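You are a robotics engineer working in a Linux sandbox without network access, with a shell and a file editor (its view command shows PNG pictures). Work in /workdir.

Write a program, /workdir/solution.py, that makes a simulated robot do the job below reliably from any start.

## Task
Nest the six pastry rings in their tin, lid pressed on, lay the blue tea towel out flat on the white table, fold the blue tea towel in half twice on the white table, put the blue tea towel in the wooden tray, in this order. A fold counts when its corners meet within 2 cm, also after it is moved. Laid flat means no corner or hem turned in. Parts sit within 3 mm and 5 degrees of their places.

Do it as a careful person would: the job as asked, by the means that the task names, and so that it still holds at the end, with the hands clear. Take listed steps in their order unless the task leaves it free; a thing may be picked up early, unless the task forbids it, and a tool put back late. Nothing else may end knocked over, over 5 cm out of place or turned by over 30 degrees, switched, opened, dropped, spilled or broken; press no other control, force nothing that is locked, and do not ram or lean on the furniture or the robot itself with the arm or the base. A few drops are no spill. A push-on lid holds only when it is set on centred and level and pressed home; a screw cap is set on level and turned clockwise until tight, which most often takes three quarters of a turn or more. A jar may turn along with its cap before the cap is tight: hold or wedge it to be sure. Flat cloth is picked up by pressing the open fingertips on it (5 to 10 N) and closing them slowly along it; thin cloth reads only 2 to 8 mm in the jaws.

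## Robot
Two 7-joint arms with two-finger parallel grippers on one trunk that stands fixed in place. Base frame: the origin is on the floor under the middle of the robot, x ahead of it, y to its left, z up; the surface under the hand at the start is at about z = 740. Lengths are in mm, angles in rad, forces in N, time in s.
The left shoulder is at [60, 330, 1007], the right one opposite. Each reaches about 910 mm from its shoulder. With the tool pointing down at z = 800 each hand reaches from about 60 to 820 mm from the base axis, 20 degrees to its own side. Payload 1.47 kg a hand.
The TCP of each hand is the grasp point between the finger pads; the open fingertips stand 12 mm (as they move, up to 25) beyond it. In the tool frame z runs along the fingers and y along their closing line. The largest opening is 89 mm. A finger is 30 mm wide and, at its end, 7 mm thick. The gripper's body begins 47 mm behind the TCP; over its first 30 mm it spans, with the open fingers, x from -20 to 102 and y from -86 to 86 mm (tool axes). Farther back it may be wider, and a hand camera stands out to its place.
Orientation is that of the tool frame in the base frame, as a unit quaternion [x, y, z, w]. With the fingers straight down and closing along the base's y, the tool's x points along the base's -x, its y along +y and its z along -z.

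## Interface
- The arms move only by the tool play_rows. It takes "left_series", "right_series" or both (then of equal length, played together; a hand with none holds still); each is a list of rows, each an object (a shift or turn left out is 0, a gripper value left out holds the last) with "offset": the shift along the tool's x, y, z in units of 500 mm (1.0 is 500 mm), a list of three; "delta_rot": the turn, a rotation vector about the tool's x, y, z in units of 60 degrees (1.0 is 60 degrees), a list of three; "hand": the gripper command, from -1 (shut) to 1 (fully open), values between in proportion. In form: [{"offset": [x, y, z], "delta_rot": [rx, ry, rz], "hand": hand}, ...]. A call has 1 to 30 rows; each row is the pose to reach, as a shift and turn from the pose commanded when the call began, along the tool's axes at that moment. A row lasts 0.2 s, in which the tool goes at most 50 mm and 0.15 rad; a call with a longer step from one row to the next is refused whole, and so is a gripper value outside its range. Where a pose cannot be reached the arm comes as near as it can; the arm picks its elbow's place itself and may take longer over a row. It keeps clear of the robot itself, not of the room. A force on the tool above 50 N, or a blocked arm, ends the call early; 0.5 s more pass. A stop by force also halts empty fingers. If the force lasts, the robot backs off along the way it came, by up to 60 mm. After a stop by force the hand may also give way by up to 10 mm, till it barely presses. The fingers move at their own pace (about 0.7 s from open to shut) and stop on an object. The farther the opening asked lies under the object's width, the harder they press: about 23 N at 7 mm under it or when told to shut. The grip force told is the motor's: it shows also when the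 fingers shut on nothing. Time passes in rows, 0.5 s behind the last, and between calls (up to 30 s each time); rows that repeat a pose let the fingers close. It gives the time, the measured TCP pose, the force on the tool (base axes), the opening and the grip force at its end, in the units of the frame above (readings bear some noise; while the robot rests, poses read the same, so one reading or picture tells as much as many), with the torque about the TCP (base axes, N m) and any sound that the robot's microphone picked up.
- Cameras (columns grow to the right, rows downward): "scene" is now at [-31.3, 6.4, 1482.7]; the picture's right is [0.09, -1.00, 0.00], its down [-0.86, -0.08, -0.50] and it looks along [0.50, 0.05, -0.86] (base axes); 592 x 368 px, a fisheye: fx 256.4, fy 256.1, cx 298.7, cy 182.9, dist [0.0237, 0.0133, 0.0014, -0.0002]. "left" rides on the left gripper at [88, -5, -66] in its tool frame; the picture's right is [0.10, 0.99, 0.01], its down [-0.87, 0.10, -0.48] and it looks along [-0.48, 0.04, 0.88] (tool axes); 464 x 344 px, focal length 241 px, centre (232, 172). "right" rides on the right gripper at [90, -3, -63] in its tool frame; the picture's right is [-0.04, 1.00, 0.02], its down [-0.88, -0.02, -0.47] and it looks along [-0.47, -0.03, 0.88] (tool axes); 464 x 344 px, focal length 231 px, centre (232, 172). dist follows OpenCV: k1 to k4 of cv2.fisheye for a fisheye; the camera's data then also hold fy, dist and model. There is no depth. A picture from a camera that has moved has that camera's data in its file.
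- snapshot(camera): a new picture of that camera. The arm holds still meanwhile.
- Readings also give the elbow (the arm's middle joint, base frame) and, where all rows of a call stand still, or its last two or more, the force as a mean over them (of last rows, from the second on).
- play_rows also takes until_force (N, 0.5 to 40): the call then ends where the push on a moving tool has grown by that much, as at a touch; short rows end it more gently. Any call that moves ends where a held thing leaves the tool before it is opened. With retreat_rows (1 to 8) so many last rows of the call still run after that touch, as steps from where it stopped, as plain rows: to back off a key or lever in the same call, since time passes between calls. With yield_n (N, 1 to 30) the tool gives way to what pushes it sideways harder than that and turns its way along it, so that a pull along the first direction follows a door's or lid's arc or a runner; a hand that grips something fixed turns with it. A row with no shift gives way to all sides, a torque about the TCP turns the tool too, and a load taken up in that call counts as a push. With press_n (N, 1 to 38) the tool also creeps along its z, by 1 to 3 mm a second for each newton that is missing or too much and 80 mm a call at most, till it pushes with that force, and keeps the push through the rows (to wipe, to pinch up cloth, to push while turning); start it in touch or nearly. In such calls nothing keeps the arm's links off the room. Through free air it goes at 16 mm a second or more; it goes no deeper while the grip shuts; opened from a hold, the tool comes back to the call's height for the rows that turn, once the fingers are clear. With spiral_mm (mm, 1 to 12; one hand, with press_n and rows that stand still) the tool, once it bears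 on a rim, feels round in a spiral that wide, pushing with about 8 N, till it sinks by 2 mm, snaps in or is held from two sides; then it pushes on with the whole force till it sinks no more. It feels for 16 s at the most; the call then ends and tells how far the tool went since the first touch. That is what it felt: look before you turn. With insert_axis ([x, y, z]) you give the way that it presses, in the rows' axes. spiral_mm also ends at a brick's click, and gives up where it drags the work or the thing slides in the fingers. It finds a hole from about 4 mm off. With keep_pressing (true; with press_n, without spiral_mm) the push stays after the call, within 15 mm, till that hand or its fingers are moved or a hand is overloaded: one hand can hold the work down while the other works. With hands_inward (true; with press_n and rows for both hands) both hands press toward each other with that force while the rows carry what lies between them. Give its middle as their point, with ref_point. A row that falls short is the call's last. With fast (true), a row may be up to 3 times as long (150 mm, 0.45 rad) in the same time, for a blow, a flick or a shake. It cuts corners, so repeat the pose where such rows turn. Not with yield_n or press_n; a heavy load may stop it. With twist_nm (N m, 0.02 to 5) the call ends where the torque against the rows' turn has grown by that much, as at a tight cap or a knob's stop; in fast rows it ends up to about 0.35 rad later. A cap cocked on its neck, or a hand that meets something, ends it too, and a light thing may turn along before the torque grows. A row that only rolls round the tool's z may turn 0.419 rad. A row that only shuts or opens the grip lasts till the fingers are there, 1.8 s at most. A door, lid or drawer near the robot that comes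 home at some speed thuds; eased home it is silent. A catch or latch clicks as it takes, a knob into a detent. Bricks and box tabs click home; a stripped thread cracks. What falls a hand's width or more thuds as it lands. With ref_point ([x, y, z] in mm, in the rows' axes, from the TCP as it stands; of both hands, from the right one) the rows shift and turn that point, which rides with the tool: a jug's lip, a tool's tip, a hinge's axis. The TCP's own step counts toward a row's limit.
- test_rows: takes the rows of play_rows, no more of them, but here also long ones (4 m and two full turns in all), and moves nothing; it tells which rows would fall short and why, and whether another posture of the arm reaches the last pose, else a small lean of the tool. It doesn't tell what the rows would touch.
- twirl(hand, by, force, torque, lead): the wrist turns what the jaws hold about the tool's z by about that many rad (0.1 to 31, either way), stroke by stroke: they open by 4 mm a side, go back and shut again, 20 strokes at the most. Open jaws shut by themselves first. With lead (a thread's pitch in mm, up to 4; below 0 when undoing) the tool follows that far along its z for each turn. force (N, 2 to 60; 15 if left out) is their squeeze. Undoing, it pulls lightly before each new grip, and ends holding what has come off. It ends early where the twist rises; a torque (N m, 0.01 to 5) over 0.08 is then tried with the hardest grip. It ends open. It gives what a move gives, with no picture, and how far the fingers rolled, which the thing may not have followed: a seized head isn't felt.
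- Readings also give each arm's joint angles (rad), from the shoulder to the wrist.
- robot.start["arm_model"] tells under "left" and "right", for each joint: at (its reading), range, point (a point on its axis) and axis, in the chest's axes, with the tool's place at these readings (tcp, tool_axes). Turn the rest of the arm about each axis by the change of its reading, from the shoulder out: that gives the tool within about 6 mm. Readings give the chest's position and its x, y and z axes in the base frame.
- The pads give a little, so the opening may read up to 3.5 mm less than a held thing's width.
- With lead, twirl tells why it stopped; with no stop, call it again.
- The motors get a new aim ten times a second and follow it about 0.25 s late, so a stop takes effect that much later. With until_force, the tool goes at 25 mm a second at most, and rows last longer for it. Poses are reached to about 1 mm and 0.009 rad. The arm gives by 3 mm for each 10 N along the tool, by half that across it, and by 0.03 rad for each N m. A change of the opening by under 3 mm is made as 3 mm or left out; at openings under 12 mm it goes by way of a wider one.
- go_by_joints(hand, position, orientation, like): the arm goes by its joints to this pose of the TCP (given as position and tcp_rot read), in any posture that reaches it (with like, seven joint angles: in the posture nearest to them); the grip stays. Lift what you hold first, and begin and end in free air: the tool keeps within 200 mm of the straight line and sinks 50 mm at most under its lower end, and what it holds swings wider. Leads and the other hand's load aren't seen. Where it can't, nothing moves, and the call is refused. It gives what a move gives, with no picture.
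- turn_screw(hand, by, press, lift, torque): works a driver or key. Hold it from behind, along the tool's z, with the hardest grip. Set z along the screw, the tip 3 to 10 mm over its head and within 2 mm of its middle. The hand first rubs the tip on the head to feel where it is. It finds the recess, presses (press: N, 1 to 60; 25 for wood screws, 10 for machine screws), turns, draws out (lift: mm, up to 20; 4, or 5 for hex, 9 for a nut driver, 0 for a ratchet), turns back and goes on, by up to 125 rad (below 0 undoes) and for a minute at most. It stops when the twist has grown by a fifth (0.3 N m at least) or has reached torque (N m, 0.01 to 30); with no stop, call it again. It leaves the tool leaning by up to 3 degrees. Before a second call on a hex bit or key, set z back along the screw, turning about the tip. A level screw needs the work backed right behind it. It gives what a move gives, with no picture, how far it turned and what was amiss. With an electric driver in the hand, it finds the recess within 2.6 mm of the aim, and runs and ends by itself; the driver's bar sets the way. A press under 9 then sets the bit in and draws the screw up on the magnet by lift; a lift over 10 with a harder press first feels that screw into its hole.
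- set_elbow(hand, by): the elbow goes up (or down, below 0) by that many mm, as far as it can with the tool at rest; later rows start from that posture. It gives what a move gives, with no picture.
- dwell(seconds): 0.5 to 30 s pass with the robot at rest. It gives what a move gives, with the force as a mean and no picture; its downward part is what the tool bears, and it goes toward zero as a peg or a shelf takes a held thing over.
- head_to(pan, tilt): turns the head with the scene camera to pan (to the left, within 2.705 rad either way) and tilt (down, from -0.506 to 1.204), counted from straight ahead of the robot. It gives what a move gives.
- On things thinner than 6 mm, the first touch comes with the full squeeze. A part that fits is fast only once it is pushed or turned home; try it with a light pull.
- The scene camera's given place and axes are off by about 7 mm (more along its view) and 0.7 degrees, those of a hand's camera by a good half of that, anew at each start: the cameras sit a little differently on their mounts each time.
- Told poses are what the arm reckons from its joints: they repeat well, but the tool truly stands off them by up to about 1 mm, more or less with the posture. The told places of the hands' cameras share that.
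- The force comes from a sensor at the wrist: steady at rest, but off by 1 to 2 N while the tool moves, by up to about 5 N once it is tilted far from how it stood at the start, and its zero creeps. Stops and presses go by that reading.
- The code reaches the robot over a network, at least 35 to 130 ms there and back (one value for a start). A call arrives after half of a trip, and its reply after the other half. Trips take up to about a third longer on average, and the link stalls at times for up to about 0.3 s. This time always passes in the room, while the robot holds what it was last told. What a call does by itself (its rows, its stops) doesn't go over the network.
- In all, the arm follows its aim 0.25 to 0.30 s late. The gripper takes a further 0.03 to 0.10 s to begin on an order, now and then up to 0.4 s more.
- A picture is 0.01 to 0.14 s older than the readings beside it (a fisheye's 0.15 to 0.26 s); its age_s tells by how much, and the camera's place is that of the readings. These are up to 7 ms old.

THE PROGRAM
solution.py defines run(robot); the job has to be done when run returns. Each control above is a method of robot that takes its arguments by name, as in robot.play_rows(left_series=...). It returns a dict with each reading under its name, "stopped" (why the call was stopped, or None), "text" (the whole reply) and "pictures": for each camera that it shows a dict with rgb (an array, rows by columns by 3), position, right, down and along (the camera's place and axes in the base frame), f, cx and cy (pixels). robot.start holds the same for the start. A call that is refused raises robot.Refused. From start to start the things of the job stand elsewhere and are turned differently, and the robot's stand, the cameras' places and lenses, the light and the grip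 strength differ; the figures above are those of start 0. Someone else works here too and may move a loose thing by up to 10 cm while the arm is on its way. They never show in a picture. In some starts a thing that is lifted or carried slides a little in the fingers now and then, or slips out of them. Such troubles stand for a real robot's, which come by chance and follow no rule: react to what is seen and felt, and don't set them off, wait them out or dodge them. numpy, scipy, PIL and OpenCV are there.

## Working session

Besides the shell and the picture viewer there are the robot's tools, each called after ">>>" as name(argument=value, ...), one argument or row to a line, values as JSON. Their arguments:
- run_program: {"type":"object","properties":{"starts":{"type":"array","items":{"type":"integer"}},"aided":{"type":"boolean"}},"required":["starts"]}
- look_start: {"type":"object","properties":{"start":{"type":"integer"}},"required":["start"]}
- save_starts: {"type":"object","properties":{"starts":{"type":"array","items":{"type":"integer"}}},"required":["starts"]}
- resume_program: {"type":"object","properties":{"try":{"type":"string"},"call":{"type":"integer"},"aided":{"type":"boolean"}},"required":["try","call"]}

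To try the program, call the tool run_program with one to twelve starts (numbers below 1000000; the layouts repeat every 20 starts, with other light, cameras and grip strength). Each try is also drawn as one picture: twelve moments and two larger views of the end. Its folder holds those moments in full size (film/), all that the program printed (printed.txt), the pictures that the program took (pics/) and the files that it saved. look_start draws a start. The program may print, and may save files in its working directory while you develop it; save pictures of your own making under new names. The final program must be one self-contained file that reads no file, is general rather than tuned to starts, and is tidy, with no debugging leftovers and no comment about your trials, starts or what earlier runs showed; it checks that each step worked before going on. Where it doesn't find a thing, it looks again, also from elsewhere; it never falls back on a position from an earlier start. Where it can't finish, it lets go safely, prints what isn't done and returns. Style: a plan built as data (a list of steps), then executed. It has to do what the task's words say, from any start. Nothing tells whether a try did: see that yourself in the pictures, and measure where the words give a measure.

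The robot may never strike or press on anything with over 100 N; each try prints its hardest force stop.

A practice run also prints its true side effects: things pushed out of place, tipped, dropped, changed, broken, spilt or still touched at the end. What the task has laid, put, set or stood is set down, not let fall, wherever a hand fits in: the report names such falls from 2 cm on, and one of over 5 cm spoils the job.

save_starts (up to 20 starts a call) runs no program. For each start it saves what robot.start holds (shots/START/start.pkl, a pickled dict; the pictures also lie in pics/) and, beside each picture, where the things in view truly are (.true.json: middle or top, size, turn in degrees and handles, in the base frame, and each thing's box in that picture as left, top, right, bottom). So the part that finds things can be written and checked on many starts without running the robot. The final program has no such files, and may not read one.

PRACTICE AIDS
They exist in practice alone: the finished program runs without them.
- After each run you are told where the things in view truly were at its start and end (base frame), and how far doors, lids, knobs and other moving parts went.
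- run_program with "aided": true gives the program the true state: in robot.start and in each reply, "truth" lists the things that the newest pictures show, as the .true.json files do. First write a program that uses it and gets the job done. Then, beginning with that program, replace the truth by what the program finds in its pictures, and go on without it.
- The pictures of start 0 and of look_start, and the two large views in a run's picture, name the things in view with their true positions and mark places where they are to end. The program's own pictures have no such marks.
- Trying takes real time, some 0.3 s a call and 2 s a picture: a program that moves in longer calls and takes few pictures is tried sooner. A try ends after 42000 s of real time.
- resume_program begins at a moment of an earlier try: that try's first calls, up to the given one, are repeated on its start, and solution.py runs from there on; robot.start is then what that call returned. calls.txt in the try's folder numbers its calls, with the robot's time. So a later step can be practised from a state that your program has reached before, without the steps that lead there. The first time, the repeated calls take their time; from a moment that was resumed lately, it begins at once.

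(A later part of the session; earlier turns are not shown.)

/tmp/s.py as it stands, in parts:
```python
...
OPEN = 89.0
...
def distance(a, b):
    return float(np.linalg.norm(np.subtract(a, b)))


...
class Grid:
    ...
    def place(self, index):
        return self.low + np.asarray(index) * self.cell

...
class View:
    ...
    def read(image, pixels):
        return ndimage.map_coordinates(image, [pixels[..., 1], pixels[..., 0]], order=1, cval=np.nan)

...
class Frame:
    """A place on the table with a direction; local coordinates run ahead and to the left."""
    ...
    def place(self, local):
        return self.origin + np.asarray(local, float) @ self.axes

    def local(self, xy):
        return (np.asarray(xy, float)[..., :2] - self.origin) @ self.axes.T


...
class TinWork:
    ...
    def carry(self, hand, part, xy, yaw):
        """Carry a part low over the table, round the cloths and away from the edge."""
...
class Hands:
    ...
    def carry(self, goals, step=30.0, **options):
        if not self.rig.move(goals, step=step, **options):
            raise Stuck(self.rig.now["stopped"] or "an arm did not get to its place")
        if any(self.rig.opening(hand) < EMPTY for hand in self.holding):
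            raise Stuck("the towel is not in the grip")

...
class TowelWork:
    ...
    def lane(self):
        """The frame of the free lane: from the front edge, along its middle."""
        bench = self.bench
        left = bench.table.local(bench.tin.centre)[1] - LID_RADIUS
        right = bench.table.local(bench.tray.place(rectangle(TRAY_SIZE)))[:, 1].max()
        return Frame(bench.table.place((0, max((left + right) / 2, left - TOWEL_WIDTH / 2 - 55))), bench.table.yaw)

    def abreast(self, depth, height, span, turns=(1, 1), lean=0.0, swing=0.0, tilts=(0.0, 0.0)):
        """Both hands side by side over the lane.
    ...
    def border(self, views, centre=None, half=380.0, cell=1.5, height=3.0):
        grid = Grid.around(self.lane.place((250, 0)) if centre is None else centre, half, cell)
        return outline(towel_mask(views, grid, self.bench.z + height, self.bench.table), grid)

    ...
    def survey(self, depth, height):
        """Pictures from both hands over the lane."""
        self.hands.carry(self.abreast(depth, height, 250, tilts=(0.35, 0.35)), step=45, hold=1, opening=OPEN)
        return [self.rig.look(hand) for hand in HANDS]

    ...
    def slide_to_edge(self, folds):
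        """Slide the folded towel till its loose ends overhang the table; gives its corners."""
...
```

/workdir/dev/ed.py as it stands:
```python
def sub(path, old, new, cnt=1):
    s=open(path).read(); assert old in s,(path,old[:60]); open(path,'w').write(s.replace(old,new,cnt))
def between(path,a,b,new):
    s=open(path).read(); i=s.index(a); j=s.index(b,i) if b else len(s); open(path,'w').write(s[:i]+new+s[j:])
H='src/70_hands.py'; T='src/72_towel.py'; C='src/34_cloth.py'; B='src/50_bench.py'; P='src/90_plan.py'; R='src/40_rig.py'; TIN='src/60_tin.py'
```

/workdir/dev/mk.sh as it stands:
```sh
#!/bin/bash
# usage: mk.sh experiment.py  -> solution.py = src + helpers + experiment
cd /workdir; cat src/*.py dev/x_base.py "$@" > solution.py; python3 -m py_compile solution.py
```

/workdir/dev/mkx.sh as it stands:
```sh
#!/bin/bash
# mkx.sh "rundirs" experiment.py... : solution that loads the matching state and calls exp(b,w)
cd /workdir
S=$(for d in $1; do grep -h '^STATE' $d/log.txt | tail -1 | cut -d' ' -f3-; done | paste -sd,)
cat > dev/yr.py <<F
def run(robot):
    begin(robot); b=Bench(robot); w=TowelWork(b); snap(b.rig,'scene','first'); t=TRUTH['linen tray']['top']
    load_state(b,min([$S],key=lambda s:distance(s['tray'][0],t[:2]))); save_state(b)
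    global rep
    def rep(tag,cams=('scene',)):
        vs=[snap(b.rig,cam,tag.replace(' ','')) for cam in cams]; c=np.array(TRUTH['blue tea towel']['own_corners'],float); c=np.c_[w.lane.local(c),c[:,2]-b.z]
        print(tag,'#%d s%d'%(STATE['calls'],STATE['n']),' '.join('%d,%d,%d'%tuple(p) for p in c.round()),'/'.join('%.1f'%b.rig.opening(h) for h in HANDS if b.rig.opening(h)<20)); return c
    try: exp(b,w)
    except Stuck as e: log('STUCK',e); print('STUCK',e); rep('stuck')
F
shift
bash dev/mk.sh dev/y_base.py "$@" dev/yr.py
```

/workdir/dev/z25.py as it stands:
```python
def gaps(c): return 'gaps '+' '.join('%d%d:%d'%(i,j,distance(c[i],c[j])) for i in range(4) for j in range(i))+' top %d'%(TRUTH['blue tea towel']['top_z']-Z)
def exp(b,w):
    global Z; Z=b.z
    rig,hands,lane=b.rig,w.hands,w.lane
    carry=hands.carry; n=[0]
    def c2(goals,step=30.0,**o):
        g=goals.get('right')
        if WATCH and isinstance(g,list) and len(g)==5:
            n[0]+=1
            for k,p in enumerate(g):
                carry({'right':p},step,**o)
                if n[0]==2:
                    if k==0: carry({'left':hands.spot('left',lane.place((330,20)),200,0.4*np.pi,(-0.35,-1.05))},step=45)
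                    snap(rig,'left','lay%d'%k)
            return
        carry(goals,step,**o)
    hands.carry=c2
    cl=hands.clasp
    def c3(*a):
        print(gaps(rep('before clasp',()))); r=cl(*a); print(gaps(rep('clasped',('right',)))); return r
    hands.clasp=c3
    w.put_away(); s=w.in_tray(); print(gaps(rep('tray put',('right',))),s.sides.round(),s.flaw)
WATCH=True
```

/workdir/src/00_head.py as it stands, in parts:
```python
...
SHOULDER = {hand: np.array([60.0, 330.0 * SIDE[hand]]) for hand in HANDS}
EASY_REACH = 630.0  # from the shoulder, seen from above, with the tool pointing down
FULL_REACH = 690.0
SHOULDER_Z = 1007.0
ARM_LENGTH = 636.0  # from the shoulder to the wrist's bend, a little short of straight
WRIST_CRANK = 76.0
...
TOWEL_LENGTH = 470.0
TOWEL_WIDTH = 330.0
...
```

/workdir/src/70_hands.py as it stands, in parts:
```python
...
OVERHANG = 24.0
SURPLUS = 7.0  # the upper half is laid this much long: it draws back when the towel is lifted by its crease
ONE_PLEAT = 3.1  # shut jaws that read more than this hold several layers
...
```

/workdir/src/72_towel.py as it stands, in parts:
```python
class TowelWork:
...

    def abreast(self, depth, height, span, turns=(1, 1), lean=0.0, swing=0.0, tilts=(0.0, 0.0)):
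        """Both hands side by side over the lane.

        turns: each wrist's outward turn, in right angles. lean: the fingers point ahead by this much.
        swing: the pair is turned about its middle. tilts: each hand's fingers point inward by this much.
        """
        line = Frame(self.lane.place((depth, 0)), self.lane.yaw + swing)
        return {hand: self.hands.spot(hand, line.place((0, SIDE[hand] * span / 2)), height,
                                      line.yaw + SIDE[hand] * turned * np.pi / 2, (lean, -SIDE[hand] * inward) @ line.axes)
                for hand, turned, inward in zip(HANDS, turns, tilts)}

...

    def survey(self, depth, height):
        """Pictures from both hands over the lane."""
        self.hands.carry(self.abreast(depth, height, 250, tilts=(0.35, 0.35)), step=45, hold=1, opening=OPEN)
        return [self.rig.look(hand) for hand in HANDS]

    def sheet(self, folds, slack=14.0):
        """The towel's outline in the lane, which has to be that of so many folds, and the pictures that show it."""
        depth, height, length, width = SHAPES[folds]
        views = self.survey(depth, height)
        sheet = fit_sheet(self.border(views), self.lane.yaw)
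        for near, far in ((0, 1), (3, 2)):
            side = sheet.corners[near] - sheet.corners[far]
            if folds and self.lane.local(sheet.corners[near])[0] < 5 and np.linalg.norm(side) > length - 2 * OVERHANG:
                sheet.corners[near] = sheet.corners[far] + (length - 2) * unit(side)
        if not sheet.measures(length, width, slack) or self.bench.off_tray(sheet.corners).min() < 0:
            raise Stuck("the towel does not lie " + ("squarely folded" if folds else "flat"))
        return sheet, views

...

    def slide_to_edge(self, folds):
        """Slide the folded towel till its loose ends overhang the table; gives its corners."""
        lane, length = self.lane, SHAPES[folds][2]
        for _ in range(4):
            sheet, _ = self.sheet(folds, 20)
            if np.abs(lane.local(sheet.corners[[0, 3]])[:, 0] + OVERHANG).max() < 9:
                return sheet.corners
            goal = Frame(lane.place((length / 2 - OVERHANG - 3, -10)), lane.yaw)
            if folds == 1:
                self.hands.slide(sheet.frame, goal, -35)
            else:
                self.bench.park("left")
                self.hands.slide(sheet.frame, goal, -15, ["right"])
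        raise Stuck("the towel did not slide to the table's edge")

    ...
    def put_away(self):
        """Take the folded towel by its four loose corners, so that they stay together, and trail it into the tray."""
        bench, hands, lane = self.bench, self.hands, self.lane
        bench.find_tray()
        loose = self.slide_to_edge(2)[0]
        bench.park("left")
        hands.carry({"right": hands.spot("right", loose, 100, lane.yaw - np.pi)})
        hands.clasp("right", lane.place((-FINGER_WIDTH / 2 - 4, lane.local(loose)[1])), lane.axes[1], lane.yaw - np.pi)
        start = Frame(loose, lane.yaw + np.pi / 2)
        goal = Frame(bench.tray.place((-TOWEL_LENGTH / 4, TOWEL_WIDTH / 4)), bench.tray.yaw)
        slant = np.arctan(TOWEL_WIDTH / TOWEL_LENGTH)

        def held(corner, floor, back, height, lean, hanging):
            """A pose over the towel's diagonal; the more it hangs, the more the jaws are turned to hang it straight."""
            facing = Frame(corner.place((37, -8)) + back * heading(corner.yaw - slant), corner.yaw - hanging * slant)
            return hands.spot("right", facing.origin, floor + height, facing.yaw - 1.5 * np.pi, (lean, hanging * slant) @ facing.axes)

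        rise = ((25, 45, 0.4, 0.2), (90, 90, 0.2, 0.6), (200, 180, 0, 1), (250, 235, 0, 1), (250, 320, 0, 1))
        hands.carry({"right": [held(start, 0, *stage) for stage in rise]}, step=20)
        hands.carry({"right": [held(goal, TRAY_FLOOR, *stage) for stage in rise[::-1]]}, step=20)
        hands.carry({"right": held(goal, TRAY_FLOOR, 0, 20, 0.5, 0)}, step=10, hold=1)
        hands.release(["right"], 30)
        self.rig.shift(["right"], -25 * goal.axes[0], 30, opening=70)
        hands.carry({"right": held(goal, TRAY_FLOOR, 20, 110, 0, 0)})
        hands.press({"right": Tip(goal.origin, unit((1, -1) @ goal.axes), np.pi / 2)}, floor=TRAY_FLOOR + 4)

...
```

```bash
cd /workdir && grep -l "steps farther" runs/*/log.txt runs/*/printed.txt | head; grep -c "REACH" runs/07[5]*/log.txt runs/06[5-9]*/log.txt; sed -n 1,60p dev/y_base.py; cat dev/y6.py dev/lim.py
```

```text
runs/067_start45/log.txt
runs/078_start8/log.txt
runs/026_start0/printed.txt
runs/067_start45/printed.txt
runs/078_start8/printed.txt
runs/075_start48/log.txt:0
runs/075_start50/log.txt:2
runs/075_start51/log.txt:0
runs/075_start52/log.txt:0
runs/075_start55/log.txt:2
runs/075_start61/log.txt:3
runs/075_start63/log.txt:0
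runs/075_start65/log.txt:4
runs/065_start30/log.txt:0
runs/065_start31/log.txt:0
runs/065_start32/log.txt:0
runs/065_start35/log.txt:1
runs/065_start41/log.txt:0
runs/065_start43/log.txt:0
runs/065_start45/log.txt:0
runs/065_start47/log.txt:0
runs/066_start45/log.txt:0
runs/067_start45/log.txt:1
runs/068_start45/log.txt:2
runs/069_start45/log.txt:0
import inspect as _insp, traceback
def _fmt(x):
    if isinstance(x,Part): return 'Part(%s r%.0f %.2f)'%(r1(x.centre),x.radius,x.score)
    if isinstance(x,Tip): return 'Tip(%s to%.0f a%.2f)'%(r1(x.place),np.degrees(bearing(x.inward)),x.angle)
    if isinstance(x,Sheet): return 'Sheet(%s sides%s flaw%.1f)'%(x.corners.astype(int).tolist(),np.linalg.norm(x.corners-np.roll(x.corners,-1,0),axis=1).astype(int).tolist(),x.flaw)
    if isinstance(x,Frame): return 'Frame(%s %.1f)'%(r1(x.origin),np.degrees(x.yaw))
    if isinstance(x,np.ndarray): return str(r1(x)) if x.size<13 else 'array%s'%(x.shape,)
    if isinstance(x,(float,np.floating)): return '%.2f'%x
    if isinstance(x,(tuple,list)): return '('+', '.join(map(_fmt,x[:12]))+')'
    if isinstance(x,dict): return '{'+', '.join(k+':'+_fmt(v) for k,v in x.items())+'}'
    if isinstance(x,(View,Grid)) or hasattr(x,'rig'): return '.'
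    return str(x)[:300]
def traced(f,name,after=None):
    def w(*a,**k):
        old=STATE['tag']; STATE['tag']=name
        try: r=f(*a,**k)
        finally: STATE['tag']=old
        log('<',name,_fmt(a),'->',_fmt(r),after(*a) if after else ''); return r
    return w
def trace(cls,*names,after=None):
    for n in names:
        if cls is None: globals()[n]=traced(globals()[n],n,after)
        else: setattr(cls,n,traced(getattr(cls,n),n,after))
def tintruth(*a):
    if 'ring tin' not in TRUTH: return ''
    c=np.array(TRUTH['ring tin']['centre'])
    return 'TRUE tin %s '%c[:2]+' '.join('%s%s/%s'%(k[:7],(np.array(t['centre'])-c).astype(int),t.get('tilt')) for k,t in TRUTH.items() if ('pastry' in k or 'lid' in k) and distance(t['centre'][:2],c[:2])<45)
trace(Bench,'touch_table','find_tray','note','calibrate',after=lambda b,*a:_fmt((b.z,b.table,b.tray,b.parts)))
trace(TinWork,'inspect','pick','set_down','centre_ring','lower_into_tin')
trace(TinWork,'measure_nested','fetch',after=lambda t,*a:_fmt((t.tin,t.hollow))+tintruth())
trace(None,'trace_nested')
def _tw(*a):
    t=TRUTH.get('blue tea towel'); return 'TOWEL %s open %s'%(np.array(t['own_corners']).astype(int).tolist(),t['lies_open']) if t else ''
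trace(TowelWork,*[n for n in vars(TowelWork) if n.startswith(('take_','open_','lay_','fold','put_','check','hang','square','sheet','slide','lying','untw','draw_'))],after=_tw)
trace(None,'fit_sheet',after=_tw)
trace(Hands,'stretch','gather','scoop','clasp','press',after=lambda h,*a:_fmt([h.rig.opening(k) for k in HANDS]))
def save_state(b):
    log('STATE',STATE['calls'],repr(dict(z=float(b.z),table=(b.table.origin.tolist(),float(b.table.yaw)),tray=(b.tray.origin.tolist(),float(b.tray.yaw)),tin=b.tin.centre.tolist(),mount={h:m.tolist() for h,m in b.rig.mount.items()},white={h:m.tolist() for h,m in b.rig.white.items()})))
def load_state(b,s):
    b.z=s['z']; b.table=Frame(np.array(s['table'][0]),s['table'][1]); b.tray=Frame(np.array(s['tray'][0]),s['tray'][1]); b.tin=Part(np.array(s['tin']),TIN_RADIUS,1); b.rig.mount={h:np.array(m) for h,m in s['mount'].items()}; b.rig.white={h:np.array(m) for h,m in s['white'].items()}
# full plan with logging and a wall-clock limit
T0=time.time(); LIMIT=LIMIT_MIN*60
_succ=succeeds; _mk=make_plan; B=[]
class TimeUp(Exception): pass
def make_plan(b): B.append(b); return _mk(b)
def succeeds(step,action):
    b=B[0]
    if action is step.work:
        if time.time()-T0>LIMIT and 'flat' in step.name: raise TimeUp
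        if 'flat' in step.name and len(B)==1: B.append(0); save_state(b)
        log('STEP',step.name,'call',STATE['calls'],'min %.0f'%((time.time()-T0)/60))
    try:
        if action: action()
    except Stuck as e:
        log('STUCK',e); print(step.name+':',str(e)[-70:]); return False
    return True
def _after(name,cams):
    f=getattr(TowelWork,name)
    def w(self,*a):
        r=f(self,*a)
        for c in cams: snap(self.rig,c,'after_'+name)
        towel(name); return r
    setattr(TowelWork,name,w)
_after('hang',('scene',)); _after('lay_flat',HANDS)
_run=run
def run(robot):
    try: _run(robot)
    except TimeUp: print('time up')
LIMIT_MIN=33
```

```bash
cd /workdir && python3 - <<'E'
exec(open('dev/ed.py').read())
sub(T,'def slide_to_edge(self, folds):','def slide_to_edge(self, folds, across=-10):')
sub(T,'OVERHANG - 3, -10)), lane.yaw)','OVERHANG - 3, across)), lane.yaw)')
sub(T,'''        loose = self.slide_to_edge(2)[0]
''','''        loose = self.slide_to_edge(2, next(across for across in range(-10, 500, 10) if distance(
            lane.place((-20, across - TOWEL_LENGTH / 4 - 100)), SHOULDER["right"]) > LEAST_REACH))[0]
''')
sub(T,'''        goal = Frame(bench.tray.place((-TOWEL_LENGTH / 4, TOWEL_WIDTH / 4)), bench.tray.yaw)
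''','''        tray = Frame(bench.tray.origin, bench.tray.yaw + np.pi * (distance(bench.tray.origin, SHOULDER["right"]) < 470))
        goal = Frame(tray.place((-TOWEL_LENGTH / 4, TOWEL_WIDTH / 4)), tray.yaw)
''')
sub('src/00_head.py','FULL_REACH = 690.0\n','FULL_REACH = 690.0\nLEAST_REACH = 215.0\n')
E
sed -i 's/^WATCH=True/WATCH=True/' dev/z25.py; bash dev/mkx.sh runs/051_start8 dev/z25.py
```

```text
(no output)
```

>>> resume_program(
  try="058_start8",
  call=337,
  aided=true,
)

```text
start 8: the program ran to its end; ended at 667 s after 18 calls; force stops 0; side effects: none; picture: runs/079_start8/film.png
truly, at the start (base frame, mm): smallest pastry ring middle [474.0, 29.0, 749.0], turned -151.0 degrees; very small pastry ring middle [306.0, 112.0, 749.0], turned 53.0 degrees; small pastry ring middle [300.0, -129.0, 749.0], turned 176.0 degrees; medium pastry ring middle [362.0, 27.0, 749.0], turned 71.0 degrees; large pastry ring middle [490.0, -241.0, 749.0], turned -107.0 degrees; largest pastry ring middle [308.0, -233.0, 749.0], turned 128.0 degrees; tin lid middle [352.0, 178.0, 748.0], turned 179.0 degrees; blue tea towel middle [499.0, -67.0, 759.0], its own corners [[614.0, 8.0, 740.0], [578.0, -75.0, 742.0], [382.0, -146.0, 735.0], [582.0, -14.0, 783.0]], 16% lying open; white table top [566.0, 264.0, 734.0], turned -90.0 degrees; linen tray top [441.0, -435.0, 740.0], turned -87.0 degrees; ring tin middle [479.0, 169.0, 753.0], turned -139.0 degrees; green t-shirt middle [456.0, 444.0, 763.0], its own corners (two of the hem, then the upper outer ends) [[508.0, 386.0, 736.0], [419.0, 423.0, 736.0], [519.0, 503.0, 736.0], [503.0, 461.0, 771.0]], the middle of its top edge [492.0, 469.0, 764.0], 22% lying open; wooden tray middle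 [441.0, -435.0, 749.0], turned -87.0 degrees
truly, at the end (base frame, mm): tin lid middle [481.0, 170.0, 779.0], turned 179.0 degrees; blue tea towel middle [276.0, 48.0, 739.0], its own corners [[198.0, -64.0, 743.0], [202.0, -63.0, 732.0], [196.0, -60.0, 723.0], [202.0, -64.0, 742.0]], 26% lying open; white table top [566.0, 264.0, 734.0], turned -90.0 degrees; linen tray top [441.0, -435.0, 740.0], turned -87.0 degrees; ring tin middle [481.0, 170.0, 753.0], turned -139.0 degrees; wooden tray middle [441.0, -435.0, 749.0], turned -87.0 degrees; green t-shirt middle [456.0, 444.0, 763.0], its own corners (two of the hem, then the upper outer ends) [[508.0, 386.0, 736.0], [419.0, 423.0, 736.0], [519.0, 503.0, 736.0], [503.0, 461.0, 771.0]], the middle of its top edge [492.0, 469.0, 764.0], 22% lying open
STUCK the towel does not lie squarely folded
stuck #18 s8 -25,25,8 -21,26,-3 -27,29,-12 -21,25,7
```

```bash
cd /workdir && ls runs/079_start8/*.pkl; cat dev/pm.py
```

```text
runs/079_start8/snap_001_scene_first.pkl
runs/079_start8/snap_002_scene_find_tray.pkl
runs/079_start8/snap_003_right_find_tray.pkl
runs/079_start8/snap_004_left_sheet.pkl
runs/079_start8/snap_005_right_sheet.pkl
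runs/079_start8/snap_006_left_sheet.pkl
runs/079_start8/snap_007_right_sheet.pkl
runs/079_start8/snap_008_scene_stuck.pkl
import sys, cv2, numpy as np, pickle
# usage: pm.py out scale cols pkl-files...
out,sc,cols=sys.argv[1],float(sys.argv[2]),int(sys.argv[3])
ims=[]
for f in sys.argv[4:]:
    im=pickle.load(open(f,'rb'))['pic']['rgb'][:,:,::-1]; im=cv2.resize(im,None,fx=sc,fy=sc,interpolation=cv2.INTER_CUBIC if sc>1 else cv2.INTER_AREA)
    cv2.putText(im,f.split('/')[-1][5:-4],(4,14),0,0.45,(0,255,255),1); ims.append(im)
H=max(i.shape[0] for i in ims);W=max(i.shape[1] for i in ims)
ims=[cv2.copyMakeBorder(i,0,H-i.shape[0],0,W-i.shape[1],0) for i in ims]
while len(ims)%cols: ims.append(np.zeros_like(ims[0]))
cv2.imwrite(out,np.vstack([np.hstack(ims[j:j+cols]) for j in range(0,len(ims),cols)]))
```

```bash
cd /workdir && python3 - <<'E'
exec(open('dev/ed.py').read())
sub(T,'''    def survey(self, depth, height):
        """Pictures from both hands over the lane."""
        self.hands.carry(self.abreast(depth, height, 250, tilts=(0.35, 0.35)), step=45, hold=1, opening=OPEN)
''','''    def survey(self, depth, height, across=0.0):
        """Pictures from both hands over the lane."""
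        self.hands.carry(self.abreast(depth, height, 250, tilts=(0.35, 0.35), across=across), step=45, hold=1, opening=OPEN)
''')
sub(T,'swing=0.0, tilts=(0.0, 0.0)):','swing=0.0, tilts=(0.0, 0.0), across=0.0):')
sub(T,'line = Frame(self.lane.place((depth, 0)), self.lane.yaw + swing)','line = Frame(self.lane.place((depth, across)), self.lane.yaw + swing)')
sub(T,'''        views = self.survey(depth, height)
        sheet = fit''','''        views = self.survey(depth, height)
        across = self.lane.local(self.border(views))[:, 1].mean()
        if abs(across) > 50:
            views = self.survey(depth, height, across)
        sheet = fit''')
E
bash dev/mkx.sh runs/051_start8 dev/z25.py
```

```text
(no output)
```

>>> resume_program(
  try="058_start8",
  call=337,
  aided=true,
)

```text
start 8: the program ran to its end; ended at 733 s after 55 calls; force stops 0; side effects: none; picture: runs/080_start8/film.png
truly, at the start (base frame, mm): smallest pastry ring middle [474.0, 29.0, 749.0], turned -151.0 degrees; very small pastry ring middle [306.0, 112.0, 749.0], turned 53.0 degrees; small pastry ring middle [300.0, -129.0, 749.0], turned 176.0 degrees; medium pastry ring middle [362.0, 27.0, 749.0], turned 71.0 degrees; large pastry ring middle [490.0, -241.0, 749.0], turned -107.0 degrees; largest pastry ring middle [308.0, -233.0, 749.0], turned 128.0 degrees; tin lid middle [352.0, 178.0, 748.0], turned 179.0 degrees; blue tea towel middle [499.0, -67.0, 759.0], its own corners [[614.0, 8.0, 740.0], [578.0, -75.0, 742.0], [382.0, -146.0, 735.0], [582.0, -14.0, 783.0]], 16% lying open; white table top [566.0, 264.0, 734.0], turned -90.0 degrees; linen tray top [441.0, -435.0, 740.0], turned -87.0 degrees; ring tin middle [479.0, 169.0, 753.0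], turned -139.0 degrees; green t-shirt middle [456.0, 444.0, 763.0], its own corners (two of the hem, then the upper outer ends) [[508.0, 386.0, 736.0], [419.0, 423.0, 736.0], [519.0, 503.0, 736.0], [503.0, 461.0, 771.0]], the middle of its top edge [492.0, 469.0, 764.0], 22% lying open; wooden tray middle [441.0, -435.0, 749.0], turned -87.0 degrees
truly, at the end (base frame, mm): tin lid middle [481.0, 170.0, 779.0], turned 179.0 degrees; blue tea towel middle [452.0, -443.0, 747.0], its own corners [[578.0, -491.0, 752.0], [577.0, -491.0, 747.0], [571.0, -507.0, 741.0], [576.0, -490.0, 750.0]], 25% lying open; white table top [566.0, 264.0, 734.0], turned -90.0 degrees; linen tray top [441.0, -435.0, 740.0], turned -87.0 degrees; wooden tray middle [441.0, -435.0, 749.0], turned -87.0 degrees; ring tin middle [481.0, 170.0, 753.0], turned -139.0 degrees
before clasp #22 s9 -26,24,8 -22,25,-3 -28,28,-12 -22,24,7 
gaps 10:11 20:20 21:11 30:4 31:10 32:20 top 23
clasped #28 s10 -8,40,54 -10,43,41 -23,45,41 -4,41,50 4.9
gaps 10:13 20:20 21:13 30:5 31:11 32:21 top 54
tray put #55 s17 352,-406,17 351,-406,12 345,-422,6 350,-405,15 
gaps 10:5 20:20 21:18 30:2 31:3 32:19 top 35 [236. 175. 236. 161.] 12.105316000880071
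```

```bash
cd /workdir && ls runs/080_start8/*.pkl | tail -12; python3 dev/pm.py view/a.png 0.8 4 $(ls runs/080_start8/*.pkl | tail -8)
```

```text
runs/080_start8/snap_006_left_sheet.pkl
runs/080_start8/snap_007_right_sheet.pkl
runs/080_start8/snap_008_left_sheet.pkl
runs/080_start8/snap_009_right_sheet.pkl
runs/080_start8/snap_010_right_clasped.pkl
runs/080_start8/snap_011_left_lay0.pkl
runs/080_start8/snap_012_left_lay1.pkl
runs/080_start8/snap_013_left_lay2.pkl
runs/080_start8/snap_014_left_lay3.pkl
runs/080_start8/snap_015_left_lay4.pkl
runs/080_start8/snap_016_right_.pkl
runs/080_start8/snap_017_right_trayput.pkl
```

View /workdir/view/a.png

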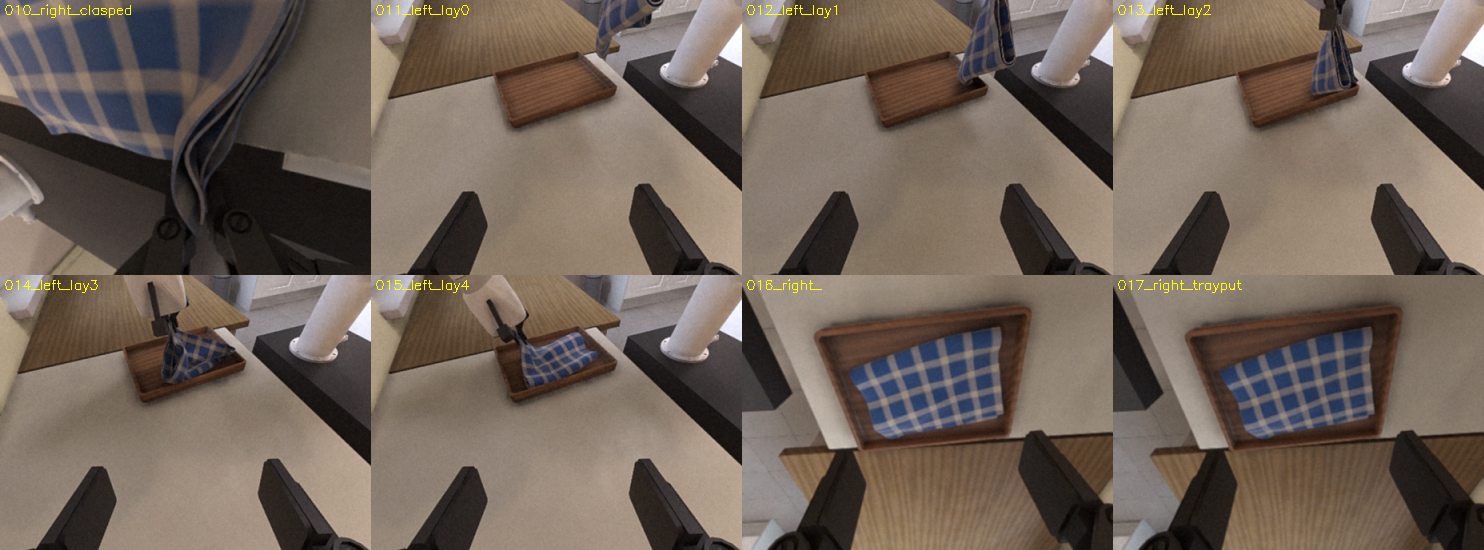

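```bash
cd /workdir && python3 - <<'E'
exec(open('dev/ed.py').read())
sub(T,'goal = Frame(tray.place((-TOWEL_LENGTH / 4, TOWEL_WIDTH / 4)), tray.yaw)','goal = Frame(tray.place((14 - TOWEL_LENGTH / 4, 8 + TOWEL_WIDTH / 4)), tray.yaw)')
sub(T,'slant = np.arctan(TOWEL_WIDTH / TOWEL_LENGTH)','slant = 0.76')
E
for s in 48 52 55 61; do echo == $s; grep -E "^< (fold|fold_again|sheet \(., [12]|put_away|slide_to)" runs/075_start$s/log.txt | sed -E 's/ -> .*TOWEL/ /' | cut -c1-130; done; grep -c . runs/065_start45/calls.txt
```

```text
== 48
< fold (.)  [[313, 79, 738], [313, -251, 734], [314, -257, 733], [313, 76, 737]] open 0.52
< sheet (., 1)  [[313, 79, 738], [313, -251, 734], [314, -257, 733], [313, 76, 737]] open 0.52
< sheet (., 1, 20)  [[313, 79, 738], [313, -251, 734], [314, -257, 733], [313, 76, 737]] open 0.52
< sheet (., 1, 20)  [[197, 67, 727], [205, -262, 719], [206, -268, 719], [197, 62, 724]] open 0.5
< slide_to_edge (.)  [[197, 67, 727], [205, -262, 719], [206, -268, 719], [197, 62, 724]] open 0.5
< fold_again (.)  [[305, -207, 741], [313, -206, 733], [303, -199, 733], [306, -209, 740]] open 0.26
< sheet (., 2)  [[305, -207, 741], [313, -206, 733], [303, -199, 733], [306, -209, 740]] open 0.26
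< sheet (., 2)  [[305, -207, 741], [313, -206, 733], [303, -199, 733], [306, -209, 740]] open 0.26
< put_away (.)  [[315, -362, 748], [326, -359, 739], [326, -359, 740], [315, -362, 747]] open 0.25
== 52
< fold (.)  [[468, 18, 744], [434, -311, 752], [434, -318, 755], [465, 13, 745]] open 0.52
< sheet (., 1)  [[468, 18, 744], [434, -311, 752], [434, -318, 755], [465, 13, 745]] open 0.52
< sheet (., 1, 20)  [[468, 18, 744], [434, -311, 752], [434, -318, 755], [465, 13, 745]] open 0.52
< sheet (., 1, 20)  [[354, 13, 733], [321, -311, 741], [319, -319, 744], [351, 8, 733]] open 0.52
< slide_to_edge (.)  [[354, 13, 733], [321, -311, 741], [319, -319, 744], [351, 8, 733]] open 0.52
< sheet (., 1)  [[354, 13, 733], [321, -311, 741], [319, -319, 744], [351, 8, 733]] open 0.52
< sheet (., 1, 20)  [[354, 13, 733], [321, -311, 741], [319, -319, 744], [351, 8, 733]] open 0.52
< slide_to_edge (.)  [[354, 13, 733], [321, -311, 741], [319, -319, 744], [351, 8, 733]] open 0.52
< fold_again (.)  [[420, -300, 750], [415, -288, 745], [417, -293, 744], [419, -299, 752]] open 0.26
< sheet (., 2)  [[420, -300, 750], [415, -288, 745], [417, -293, 744], [419, -299, 752]] open 0.26
< sheet (., 2)  [[420, -300, 750], [415, -288, 745], [417, -293, 744], [419, -299, 752]] open 0.26
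< put_away (.)  [[503, -412, 754], [521, -398, 752], [509, -396, 750], [505, -413, 756]] open 0.25
== 55
< fold (.)  [[351, -177, 738], [319, 154, 735], [320, 160, 733], [349, -171, 738]] open 0.51
< sheet (., 1)  [[351, -177, 738], [319, 154, 735], [320, 160, 733], [349, -171, 738]] open 0.51
< sheet (., 1, 20)  [[351, -177, 738], [319, 154, 735], [320, 160, 733], [349, -171, 738]] open 0.51
< sheet (., 1, 20)  [[241, -196, 720], [206, 134, 728], [217, 141, 718], [237, -187, 718]] open 0.5
< slide_to_edge (.)  [[241, -196, 720], [206, 134, 728], [217, 141, 718], [237, -187, 718]] open 0.5
< fold_again (.)  [[333, -159, 733], [334, -156, 739], [330, -158, 737], [331, -155, 734]] open 0.27
< sheet (., 2)  [[333, -159, 733], [334, -156, 739], [330, -158, 737], [331, -155, 734]] open 0.27
< sheet (., 2)  [[333, -159, 733], [334, -156, 739], [330, -158, 737], [331, -155, 734]] open 0.27
< put_away (.)  [[424, -319, 739], [426, -330, 746], [425, -330, 742], [429, -326, 741]] open 0.25
== 61
< fold (.)  [[312, 139, 741], [284, -191, 741], [286, -189, 756], [316, 135, 755]] open 0.5
< sheet (., 1)  [[312, 139, 741], [284, -191, 741], [286, -189, 756], [316, 135, 755]] open 0.5
< sheet (., 1, 20)  [[312, 139, 741], [284, -191, 741], [286, -189, 756], [316, 135, 755]] open 0.5
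< sheet (., 1, 20)  [[202, 135, 729], [182, -190, 733], [178, -188, 748], [196, 131, 746]] open 0.51
< sheet (., 1, 20)  [[201, 134, 723], [178, -189, 724], [169, -188, 740], [191, 131, 738]] open 0.49
< slide_to_edge (.)  [[201, 134, 723], [178, -189, 724], [169, -188, 740], [191, 131, 738]] open 0.49
< sheet (., 1)  [[201, 134, 723], [178, -189, 724], [169, -188, 740], [191, 131, 738]] open 0.49
< sheet (., 1, 20)  [[201, 134, 723], [178, -189, 724], [169, -188, 740], [191, 131, 738]] open 0.49
< slide_to_edge (.)  [[201, 134, 723], [178, -189, 724], [169, -188, 740], [191, 131, 738]] open 0.49
< fold_again (.)  [[262, -175, 743], [258, -162, 745], [266, -175, 741], [273, -167, 759]] open 0.26
< sheet (., 2)  [[262, -175, 743], [258, -162, 745], [266, -175, 741], [273, -167, 759]] open 0.26
< sheet (., 2)  [[262, -175, 743], [258, -162, 745], [266, -175, 741], [273, -167, 759]] open 0.26
< put_away (.)  [[310, -286, 754], [321, -276, 755], [313, -277, 747], [317, -312, 764]] open 0.25
356
```

```bash
cd /workdir && python3 - <<'E'
exec(open('dev/ed.py').read())
sub(H,'SURPLUS = 7.0  # the upper half is laid this much long: it draws back when the towel is lifted by its crease','SURPLUS = 7.0  # the upper half is laid this much long: it draws back as it is let go')
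E
grep -B4 -A6 "STUCK" runs/075_start61/log.txt | cut -c1-230 | tail -40; echo; grep -n -E "^(STEP|STUCK)|^< (pick|set_down|centre_ring|lower_into|measure_nested|fetch)" runs/075_start63/log.txt | cut -c1-330 | sed -n 14,60p
```

```text
  #194 play 28  t=337 real 4.6    ('l', [438.3, 98.2, 963.1], [0.5, -0.1, 0.0], 88.7) ('r', [415.5, -167.9, 962.8], [0.3, -1.0, 0.3], 88.4)
  #195 snap 55 left
  #196 snap 56 right
< take_corners (., (., .), 1) -> False TOWEL [[340, 118, 781], [321, -152, 761], [484, -260, 741], [536, 58, 741]] open 0.58
STUCK the towel's far corners do not lie open
  #197 play 12  t=341 real 2.5    ('l', [248.2, 479.4, 1078.7], [0.3, 0.1, -0.1], 88.7) ('r', [250.2, -479.7, 1079.4], [-0.2, -0.2, -0.2], 88.7)
  #198 go_b 0 {'hand': 'left', 'position': [248.2, 479.4, 1078.7]} t=345 real 3.1    ('l', [248.3, 478.9, 1078.4], [0.5, 0.0, -0.1], 88.7)
STEP lay the towel out flat call 198 min 12
  #199 snap 57 scene
  #200 play 13  t=348 real 2.5    ('r', [391.2, 8.0, 1123.8], [-0.3, -0.2, -0.4], 88.4)
  #201 snap 58 right
--
right joints allow a turn about the tool's z of: [0.698, -2.094  ('r', [199.7, 120.5, 806.9], [-0.9, 0.7, -1.0], 88.4)
  #348 play 2  t=645 real 0.7  REACH bow: [190.2, -153.0, 1207.9]
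right hand out of reach, approached as far as the arm can: row 1 (row 1: the arm would meet the other arm; short by 15.0 mm and 0.035 rad)
right joints allow a turn about the tool's z of: [0.0, -2.094]  ('r', [199.7, 120.4, 805.7], [-1.0, 0.6, -1.1], 88.4)
STUCK an arm did not get to its place
  ! clearance 14 slack 111
  #349 play 18  t=649 real 3.2    ('l', [248.6, 482.0, 1077.7], [0.5, -0.1, 0.3], 88.7) ('r', [250.4, -481.6, 1077.2], [-0.6, 0.1, -0.3], 88.4)
  #350 go_b 0 {'hand': 'right', 'position': [250.4, -481.6, 1077.2]} t=651 real 1.5    ('r', [250.1, -481.5, 1077.1], [-0.5, 0.3, -0.3], 88.4)
  #351 go_b 0 {'hand': 'left', 'position': [248.7, 481.7, 1077.5]} t=655 real 3.1    ('l', [248.6, 480.5, 1077.6], [0.4, 0.1, 0.4], 88.7)
  #352 play 11  t=659 real 2.8    ('l', [408.8, 101.4, 935.0], [0.4, 0.3, 0.3], 88.7) ('r', [383.3, -164.4, 934.7], [0.2, -0.7, 0.4], 88.4)
  #353 snap 98 left

114:< pick (., right, Part([374.2, -261.7] r26 1.10)) -> None 
119:< set_down (., right, Part([393.4, -164.4] r26 1.10)) -> None 
129:< pick (., left, Part([393.9, -165.2] r26 1.14)) -> None 
136:< set_down (., left, Part([526.2, 64.5] r26 1.14)) -> None 
137:STUCK the tin was no longer in its place
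138:STEP nest the large ring call 103 min 3
228:STUCK a part was not found
229:STEP nest the large ring call 184 min 4
315:STUCK a part was not found
316:STEP nest the large ring call 262 min 6
401:< measure_nested (., 25.70) -> False (Part([541.3, 190.5] r34 1.56), [0.5, 0.1])TRUE tin [540. 191.] largest[ 0 -1  0]/0
409:< pick (., left, Part([512.3, 58.4] r26 1.08)) -> None 
412:< fetch (., 25.70) -> Part([541.0, 240.2] r26 1.08) (Part([541.2, 190.4] r34 1.56), [0.5, 0.1])TRUE tin [540. 191.] largest[ 0 -1  0]/0
415:< lower_into_tin (., Part([541.0, 240.2] r26 1.08), [541.6, 190.5], [541.2, 190.4], 17.00, 8.00) -> None 
421:< measure_nested (., 25.70) -> True (Part([540.7, 190.5] r34 1.56), [1.4, 0.5])TRUE tin [540. 191.] large p[2 1 0]/0 largest[1 0 0]/0
422:STEP nest the medium ring call 350 min 8
430:< pick (., left, Part([418.0, -46.2] r22 1.11)) -> None 
433:< fetch (., 21.90) -> Part([541.5, 241.0] r22 1.11) (Part([541.0, 190.7] r34 1.56), [1.4, 0.5])TRUE tin [540. 191.] large p[2 1 0]/0 largest[1 0 0]/0
436:< lower_into_tin (., Part([541.5, 241.0] r22 1.11), [542.4, 191.2], [541.4, 190.8], 17.00, 8.00) -> None 
442:< measure_nested (., 21.90) -> True (Part([541.1, 190.7] r34 1.56), [1.2, -0.9])TRUE tin [541. 191.] medium [ 1 -1  0]/0 large p[1 1 0]/0 largest[0 0 0]/0
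443:STEP nest the small ring call 363 min 8
451:< pick (., left, Part([403.2, 195.5] r18 1.04)) -> None 
454:< fetch (., 18.10) -> Part([541.8, 241.3] r18 1.04) (Part([541.3, 190.7] r34 1.56), [1.2, -0.9])TRUE tin [541. 191.] medium [ 1 -1  0]/0 large p[1 1 0]/0 largest[0 0 0]/0
457:< lower_into_tin (., Part([541.8, 241.3] r18 1.04), [542.5, 189.8], [541.7, 190.4], 17.00, 8.00) -> None 
463:< measure_nested (., 18.10) -> True (Part([541.2, 190.5] r34 1.56), [2.2, -0.5])TRUE tin [541. 191.] small p[2 0 0]/0 medium [ 1 -1  0]/0 large p[1 1 0]/0 largest[0 0 0]/0
467:< centre_ring (., 18.10, 0.60) -> None 
472:< measure_nested (., 18.10) -> True (Part([541.0, 190.7] r34 1.56), [0.7, -0.3])TRUE tin [541. 191.] small p[0 0 0]/0 medium [ 1 -1  0]/0 large p[1 1 0]/0 largest[0 0 0]/0
473:STEP nest the very small ring call 381 min 9
558:STUCK a part was not in the grip
559:STEP nest the very small ring call 455 min 10
568:< measure_nested (., 14.30) -> False (Part([540.7, 191.1] r34 1.50), [0.7, -0.3])TRUE tin [541. 191.] small p[0 0 0]/0 medium [ 1 -1  0]/0 large p[1 1 0]/0 largest[0 0 0]/0
680:STUCK a part was not found
681:STEP nest the very small ring call 555 min 13
690:< measure_nested (., 14.30) -> False (Part([540.7, 191.3] r34 1.51), [0.7, -0.3])TRUE tin [541. 191.] small p[0 0 0]/0 medium [ 1 -1  0]/0 large p[1 1 0]/0 largest[0 0 0]/0
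792:STUCK a part was not found
793:STEP nest the very small ring call 648 min 16
802:< measure_nested (., 14.30) -> False (Part([540.7, 191.1] r34 1.52), [0.7, -0.3])TRUE tin [541. 191.] small p[0 0 0]/0 medium [ 1 -1  0]/0 large p[1 1 0]/0 largest[0 0 0]/0
894:STUCK a part was not found
895:STEP nest the very small ring call 734 min 18
904:< measure_nested (., 14.30) -> False (Part([540.9, 191.3] r34 1.52), [0.7, -0.3])TRUE tin [541. 191.] small p[0 0 0]/0 medium [ 1 -1  0]/0 large p[1 1 0]/0 largest[0 0 0]/0
1008:STUCK a part was not found
1009:STEP nest the very small ring call 829 min 20
1018:< measure_nested (., 14.30) -> False (Part([540.7, 191.0] r34 1.54), [0.7, -0.3])TRUE tin [541. 191.] small p[0 0 0]/0 medium [ 1 -1  0]/0 large p[1 1 0]/0 largest[0 0 0]/0
1118:STUCK a part was not found
1119:STEP nest the very small ring call 921 min 22
1127:< measure_nested (., 14.30) -> False (Part([540.6, 191.3] r34 1.54), [0.7, -0.3])TRUE tin [541. 191.] small p[0 0 0]/0 medium [ 1 -1  0]/0 large p[1 1 0]/0 largest[0 0 0]/0
1216:STUCK a part was not found
```

```bash
cd /workdir && cat src/60_tin.py
```

```text
# ---------------------------------------------------------------- the rings and the lid

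GRIP_DEPTH = 9.0
CARRY = 45.0  # a carried part's lower edge, over the table
AHEAD = 50.0  # the TCP stands this far beyond a part that its camera looks at
TIN_YAW = np.pi / 2
CENTRED = 1.6


class TinWork:
    """Nests the rings and closes the tin. The left hand does it; the right one hands over far parts."""

    def __init__(self, bench):
        self.bench, self.rig = bench, bench.rig
        self.tin = None
        self.hollow = np.zeros(2)  # the innermost ring's centre, from the tin's

    def grip_yaw(self, hand, part):
        """The yaw at which the fingers, and the camera's view, are freest of the part's neighbours."""
        half = grip_radius(part.radius)
        fingers = [(x, side * (half + y)) for x in (-15, 0, 15) for y in (2, 10, 22) for side in (1, -1)]
        yaws = np.array(yaw_choices(hand, part.centre, self.rig.aim[hand][3], np.pi / 12))
        room = self.bench.room([Frame(part.centre, yaw).place(fingers + [(-half - 30, 0)]) for yaw in yaws], part)
        room = np.minimum(room, 12)
        return yaws[np.argmax(room.min(axis=1) + room.mean(axis=1) - np.abs(yaws - self.rig.aim[hand][3]))]

    def inspect(self, part):
        """Look at a part from close by: the part as it is now, and the hand that stands over it."""
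        bench = self.bench
        for _ in range(3):
            near = distance(part.centre, SHOULDER["left"]) < EASY_REACH or part.centre[1] > 0
            hand = "left" if near or part.radius == TIN_RADIUS else "right"
            yaw = TIN_YAW if part.radius == TIN_RADIUS else self.grip_yaw(hand, part)
            bench.park(OTHER[hand])
            bench.travel({hand: reaching(hand, part.centre + 0.7 * AHEAD * heading(yaw), bench.z + 90, yaw)}, opening=OPEN)
            expected = part
            seen = spot_parts(self.rig.look(hand), Grid.around(expected.centre, 150, 0.7), bench.z)
            part = min(seen, key=lambda other: distance(other.centre, expected.centre), default=None)
            bench.parts = distinct(seen + [old for old in bench.parts if distance(old.centre, expected.centre) > 55])
            if part is None or distance(part.centre, expected.centre) > 40:
                break
            if distance(part.centre, expected.centre) < 8 and part.radius == expected.radius and part in bench.parts:
                return part, hand
        return None, None

    def locate(self, radius):
        """The part with this radius, and the hand over it; the table is searched again if it has gone."""
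        bench = self.bench
        for depths in (None, *SWEEPS):
            if depths:
                bench.park(*HANDS)
                bench.note(bench.sweep(depths))
            tried = []
            for _ in range(4):
                likely = [part for part in bench.parts if abs(part.radius - radius) < 5
                          and (part.radius == LID_RADIUS) == (radius == LID_RADIUS)
                          and all(distance(part.centre, place) > 15 for place in tried)]
                if likely:
                    best = max(likely, key=lambda part: part.score - 0.15 * abs(part.radius - radius))
                    tried.append(best.centre)
                    part, hand = self.inspect(best)
                    if part and part.radius == radius:
                        return part, hand
        raise Stuck("a part was not found")

    def holding(self, hand, radius):
        return -4.5 < self.rig.opening(hand) - 2 * grip_radius(radius) < 2.5

    def grip_pose(self, radius, xy, lift, yaw):
        """The pose that holds a part with its lower edge this far over the table."""
        top = KNOB_TOP if radius == LID_RADIUS else RING_HEIGHT
        return tips_at(xy, self.bench.z + lift + top - GRIP_DEPTH, yaw, opening=2 * grip_radius(radius))

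    def pick(self, hand, part):
        rig, width = self.rig, 2 * grip_radius(part.radius)
        grip = self.grip_pose(part.radius, part.centre, 0, rig.aim[hand][3])
        rig.go(hand, shifted(grip, z=60), shifted(grip, z=GRIP_DEPTH + 16), step=25, opening=width + 13)
        if not rig.go(hand, grip, step=5, until_force=6):
            raise Stuck("the fingers met something beside a part")
        rig.grip([hand], width - 8)
        if not self.holding(hand, part.radius):
            rig.grip([hand], width + 13)
        rig.go(hand, shifted(grip, z=CARRY), step=20)
        if not self.holding(hand, part.radius):
            raise Stuck("a part was not in the grip")

    def carry(self, hand, part, xy, yaw):
        """Carry a part low over the table, round the cloths and away from the edge."""
        bench, start, goal = self.bench, self.rig.aim[hand], self.grip_pose(part.radius, xy, CARRY, yaw)
        bends = Grid.around((start + goal) / 2, 180, 30).xy.reshape(-1, 2)
        ways = np.concatenate([np.linspace(start[:2], bends, 15), np.linspace(bends, goal[:2], 15)])
        gaps = bench.grid.sample(ndimage.distance_transform_edt(~bench.cloth) * bench.grid.cell, ways)
        crowded = np.maximum(part.radius + 25 - np.minimum(gaps, bench.table.local(ways)[..., 0]), 0).sum(axis=0)
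        bend = (start + goal) / 2
        bend[:2] = bends[np.argmin(crowded + np.linalg.norm(np.diff(ways, axis=0), axis=-1).sum(axis=0))]
        arrived = self.rig.go(hand, bend, goal, step=30, hold=1)
        part.centre = self.rig.position(hand)[:2]
        if not (arrived and self.holding(hand, part.radius)):
            raise Stuck("a part did not arrive in the grip")

    def set_down(self, hand, part):
        rig, spot = self.rig, self.bench.bare_spot(part.centre)
        self.carry(hand, part, spot, SIDE[hand] * np.pi / 2)
        rig.shift([hand], z=-CARRY - 1, step=4, until_force=3)
        rig.grip([hand], 2 * grip_radius(part.radius) + 13)
        rig.shift([hand], z=60)

    def fetch(self, radius):
        """Bring a part over the tin in the left hand."""
        self.tin = self.tin or self.locate(TIN_RADIUS)[0]
        part, hand = self.locate(radius)
        self.pick(hand, part)
        if hand == "right":
            self.set_down(hand, part)
            return self.fetch(radius)
        self.carry(hand, part, self.tin.centre + AHEAD * heading(TIN_YAW), TIN_YAW)
        centre, score = trace_tin(self.rig.look(hand), self.tin.centre, self.bench.z, 4.0)
        if score < 0.33:
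            self.set_down(hand, part)
            raise Stuck("the tin was no longer in its place")
        self.tin.centre = centre
        return part

    def lower_into_tin(self, part, entry, seat, lift, slack):
        """Let a part in at one place and down to another; if it jams, put it back on the table."""
        rig = self.rig
        over, inside, down = (self.grip_pose(part.radius, xy, height, TIN_YAW) for xy, height in
                              ((entry, TIN_HEIGHT + 5), (entry, max(lift, RING_HEIGHT - 2)), (seat, lift)))
        rig.go("left", shifted(over, z=3), step=25)
        rig.follow("left", 0.0)
        rig.go("left", over, inside, down, step=3, until_force=4)
        if not self.holding("left", part.radius):
            raise Stuck("a part left the grip over the tin")
        if rig.position("left")[2] > down[2] + slack:
            rig.go("left", shifted(over, z=3), step=20)
            self.set_down("left", part)
            raise Stuck("a part did not go into its place")
        self.bench.parts.remove(part)

    def look_at_tin(self):
        place = self.tin.centre + AHEAD * heading(TIN_YAW)
        self.rig.go("left", shifted(self.rig.aim["left"], z=20), pose(place, self.bench.z + 95, TIN_YAW), step=30, hold=1)
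        return self.rig.look("left")

    def measure_nested(self, radius):
        """Whether this ring is the innermost one on the tin's floor; notes where it stands."""
        view = self.look_at_tin()
        self.tin.centre, _ = trace_tin(view, self.tin.centre, self.bench.z, 5.0)
        traces = {size: trace_nested(view, self.tin.centre, size, self.bench.z + TIN_FLOOR)
                  for size in RING_RADII if 0 <= size - radius < 5}
        centre, score = traces[radius]
        nested = score >= max(0.17, *(other for _, other in traces.values()))
        if nested:
            self.hollow = centre - self.tin.centre
        return nested

    def centre_ring(self, radius, overshoot):
        """Dip a corner of the shut fingers into the innermost ring and push it to the middle."""
        tilt, depth, ahead = 0.75, 3.0, heading(TIN_YAW)
        section = Frame(np.zeros(2), TIN_YAW).place(rectangle((2 * depth, 2 * FINGER_THICKNESS)))
        push = -unit(self.hollow)
        reach = overshoot + min(np.sqrt((corner @ push) ** 2 + (radius - WALL) ** 2 - corner @ corner) - corner @ push
                                for corner in section)

        def corner_at(offset, z):
            middle = self.tin.centre + offset + FINGER_WIDTH / 2 * np.cos(tilt) * -ahead
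            top = self.bench.z + TIN_FLOOR + RING_HEIGHT
            return tips_at(middle, top + z + FINGER_WIDTH / 2 * np.sin(tilt), TIN_YAW, -tilt * ahead)

        self.rig.go("left", corner_at(self.hollow, 25), corner_at(self.hollow, 8), opening=0)
        self.rig.follow("left", 0.0)
        self.rig.go("left", corner_at(self.hollow, -depth), corner_at(reach * push, -depth), step=2, until_force=4)
        self.rig.go("left", corner_at((reach - 1) * push, 25), step=15)

    def nest(self, radius):
        if self.tin is None:
            self.tin, _ = self.locate(TIN_RADIUS)
            nested = self.measure_nested(radius)
        else:
            nested = False
        if not nested:
            ring = self.fetch(radius)
            entry = self.tin.centre + self.hollow
            seat = entry - self.hollow * min(1.0, 1.0 / (np.linalg.norm(self.hollow) + 1e-9))
            fits = np.hypot(radius + 6 + FINGER_THICKNESS, FINGER_WIDTH / 2) < TIN_RADIUS - WALL
            tips = 1.0 + (TIN_FLOOR + RING_HEIGHT if fits else TIN_HEIGHT)
            self.lower_into_tin(ring, entry, seat, tips + GRIP_DEPTH - RING_HEIGHT, 8.0)
            self.rig.grip(["left"], 2 * radius + 5)
        for overshoot in (0.6, 1.1, 1.6, 1.0):
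            if not self.measure_nested(radius):
                raise Stuck("the ring does not stand in the tin")
            if np.linalg.norm(self.hollow) < CENTRED:
                return
            self.centre_ring(radius, overshoot)
        raise Stuck("the ring stays off centre")

    def close(self):
        rig, lid = self.rig, self.fetch(LID_RADIUS)
        self.lower_into_tin(lid, self.tin.centre, self.tin.centre, LID_SEAT, 4.0)
        for force in (14, 22, 30, 38, 38):
            rig.shift(["left"], hold=7, press_n=force)
            if "snap" in rig.now["text"]:
                break
        else:
            rig.shift(["left"], z=20, step=10)
            self.bench.parts.append(lid)
            self.set_down("left", lid)
            raise Stuck("the lid did not snap on")
        self.bench.tin = self.tin
        rig.grip(["left"], 45)
        rig.shift(["left"], z=60)

    def let_go(self):
        """Set down what a hand still holds, and forget where the tin stood."""
        self.tin = None
        for hand in HANDS:
            if self.rig.now[f"{hand}_grasp_force"] > 5 and self.rig.opening(hand) > 10:
                self.rig.shift([hand], z=40)
                self.set_down(hand, Part(self.rig.position(hand)[:2], self.rig.opening(hand) / 2, 0.0))


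def grip_radius(radius):
    return KNOB_RADIUS if radius == LID_RADIUS else radius
```

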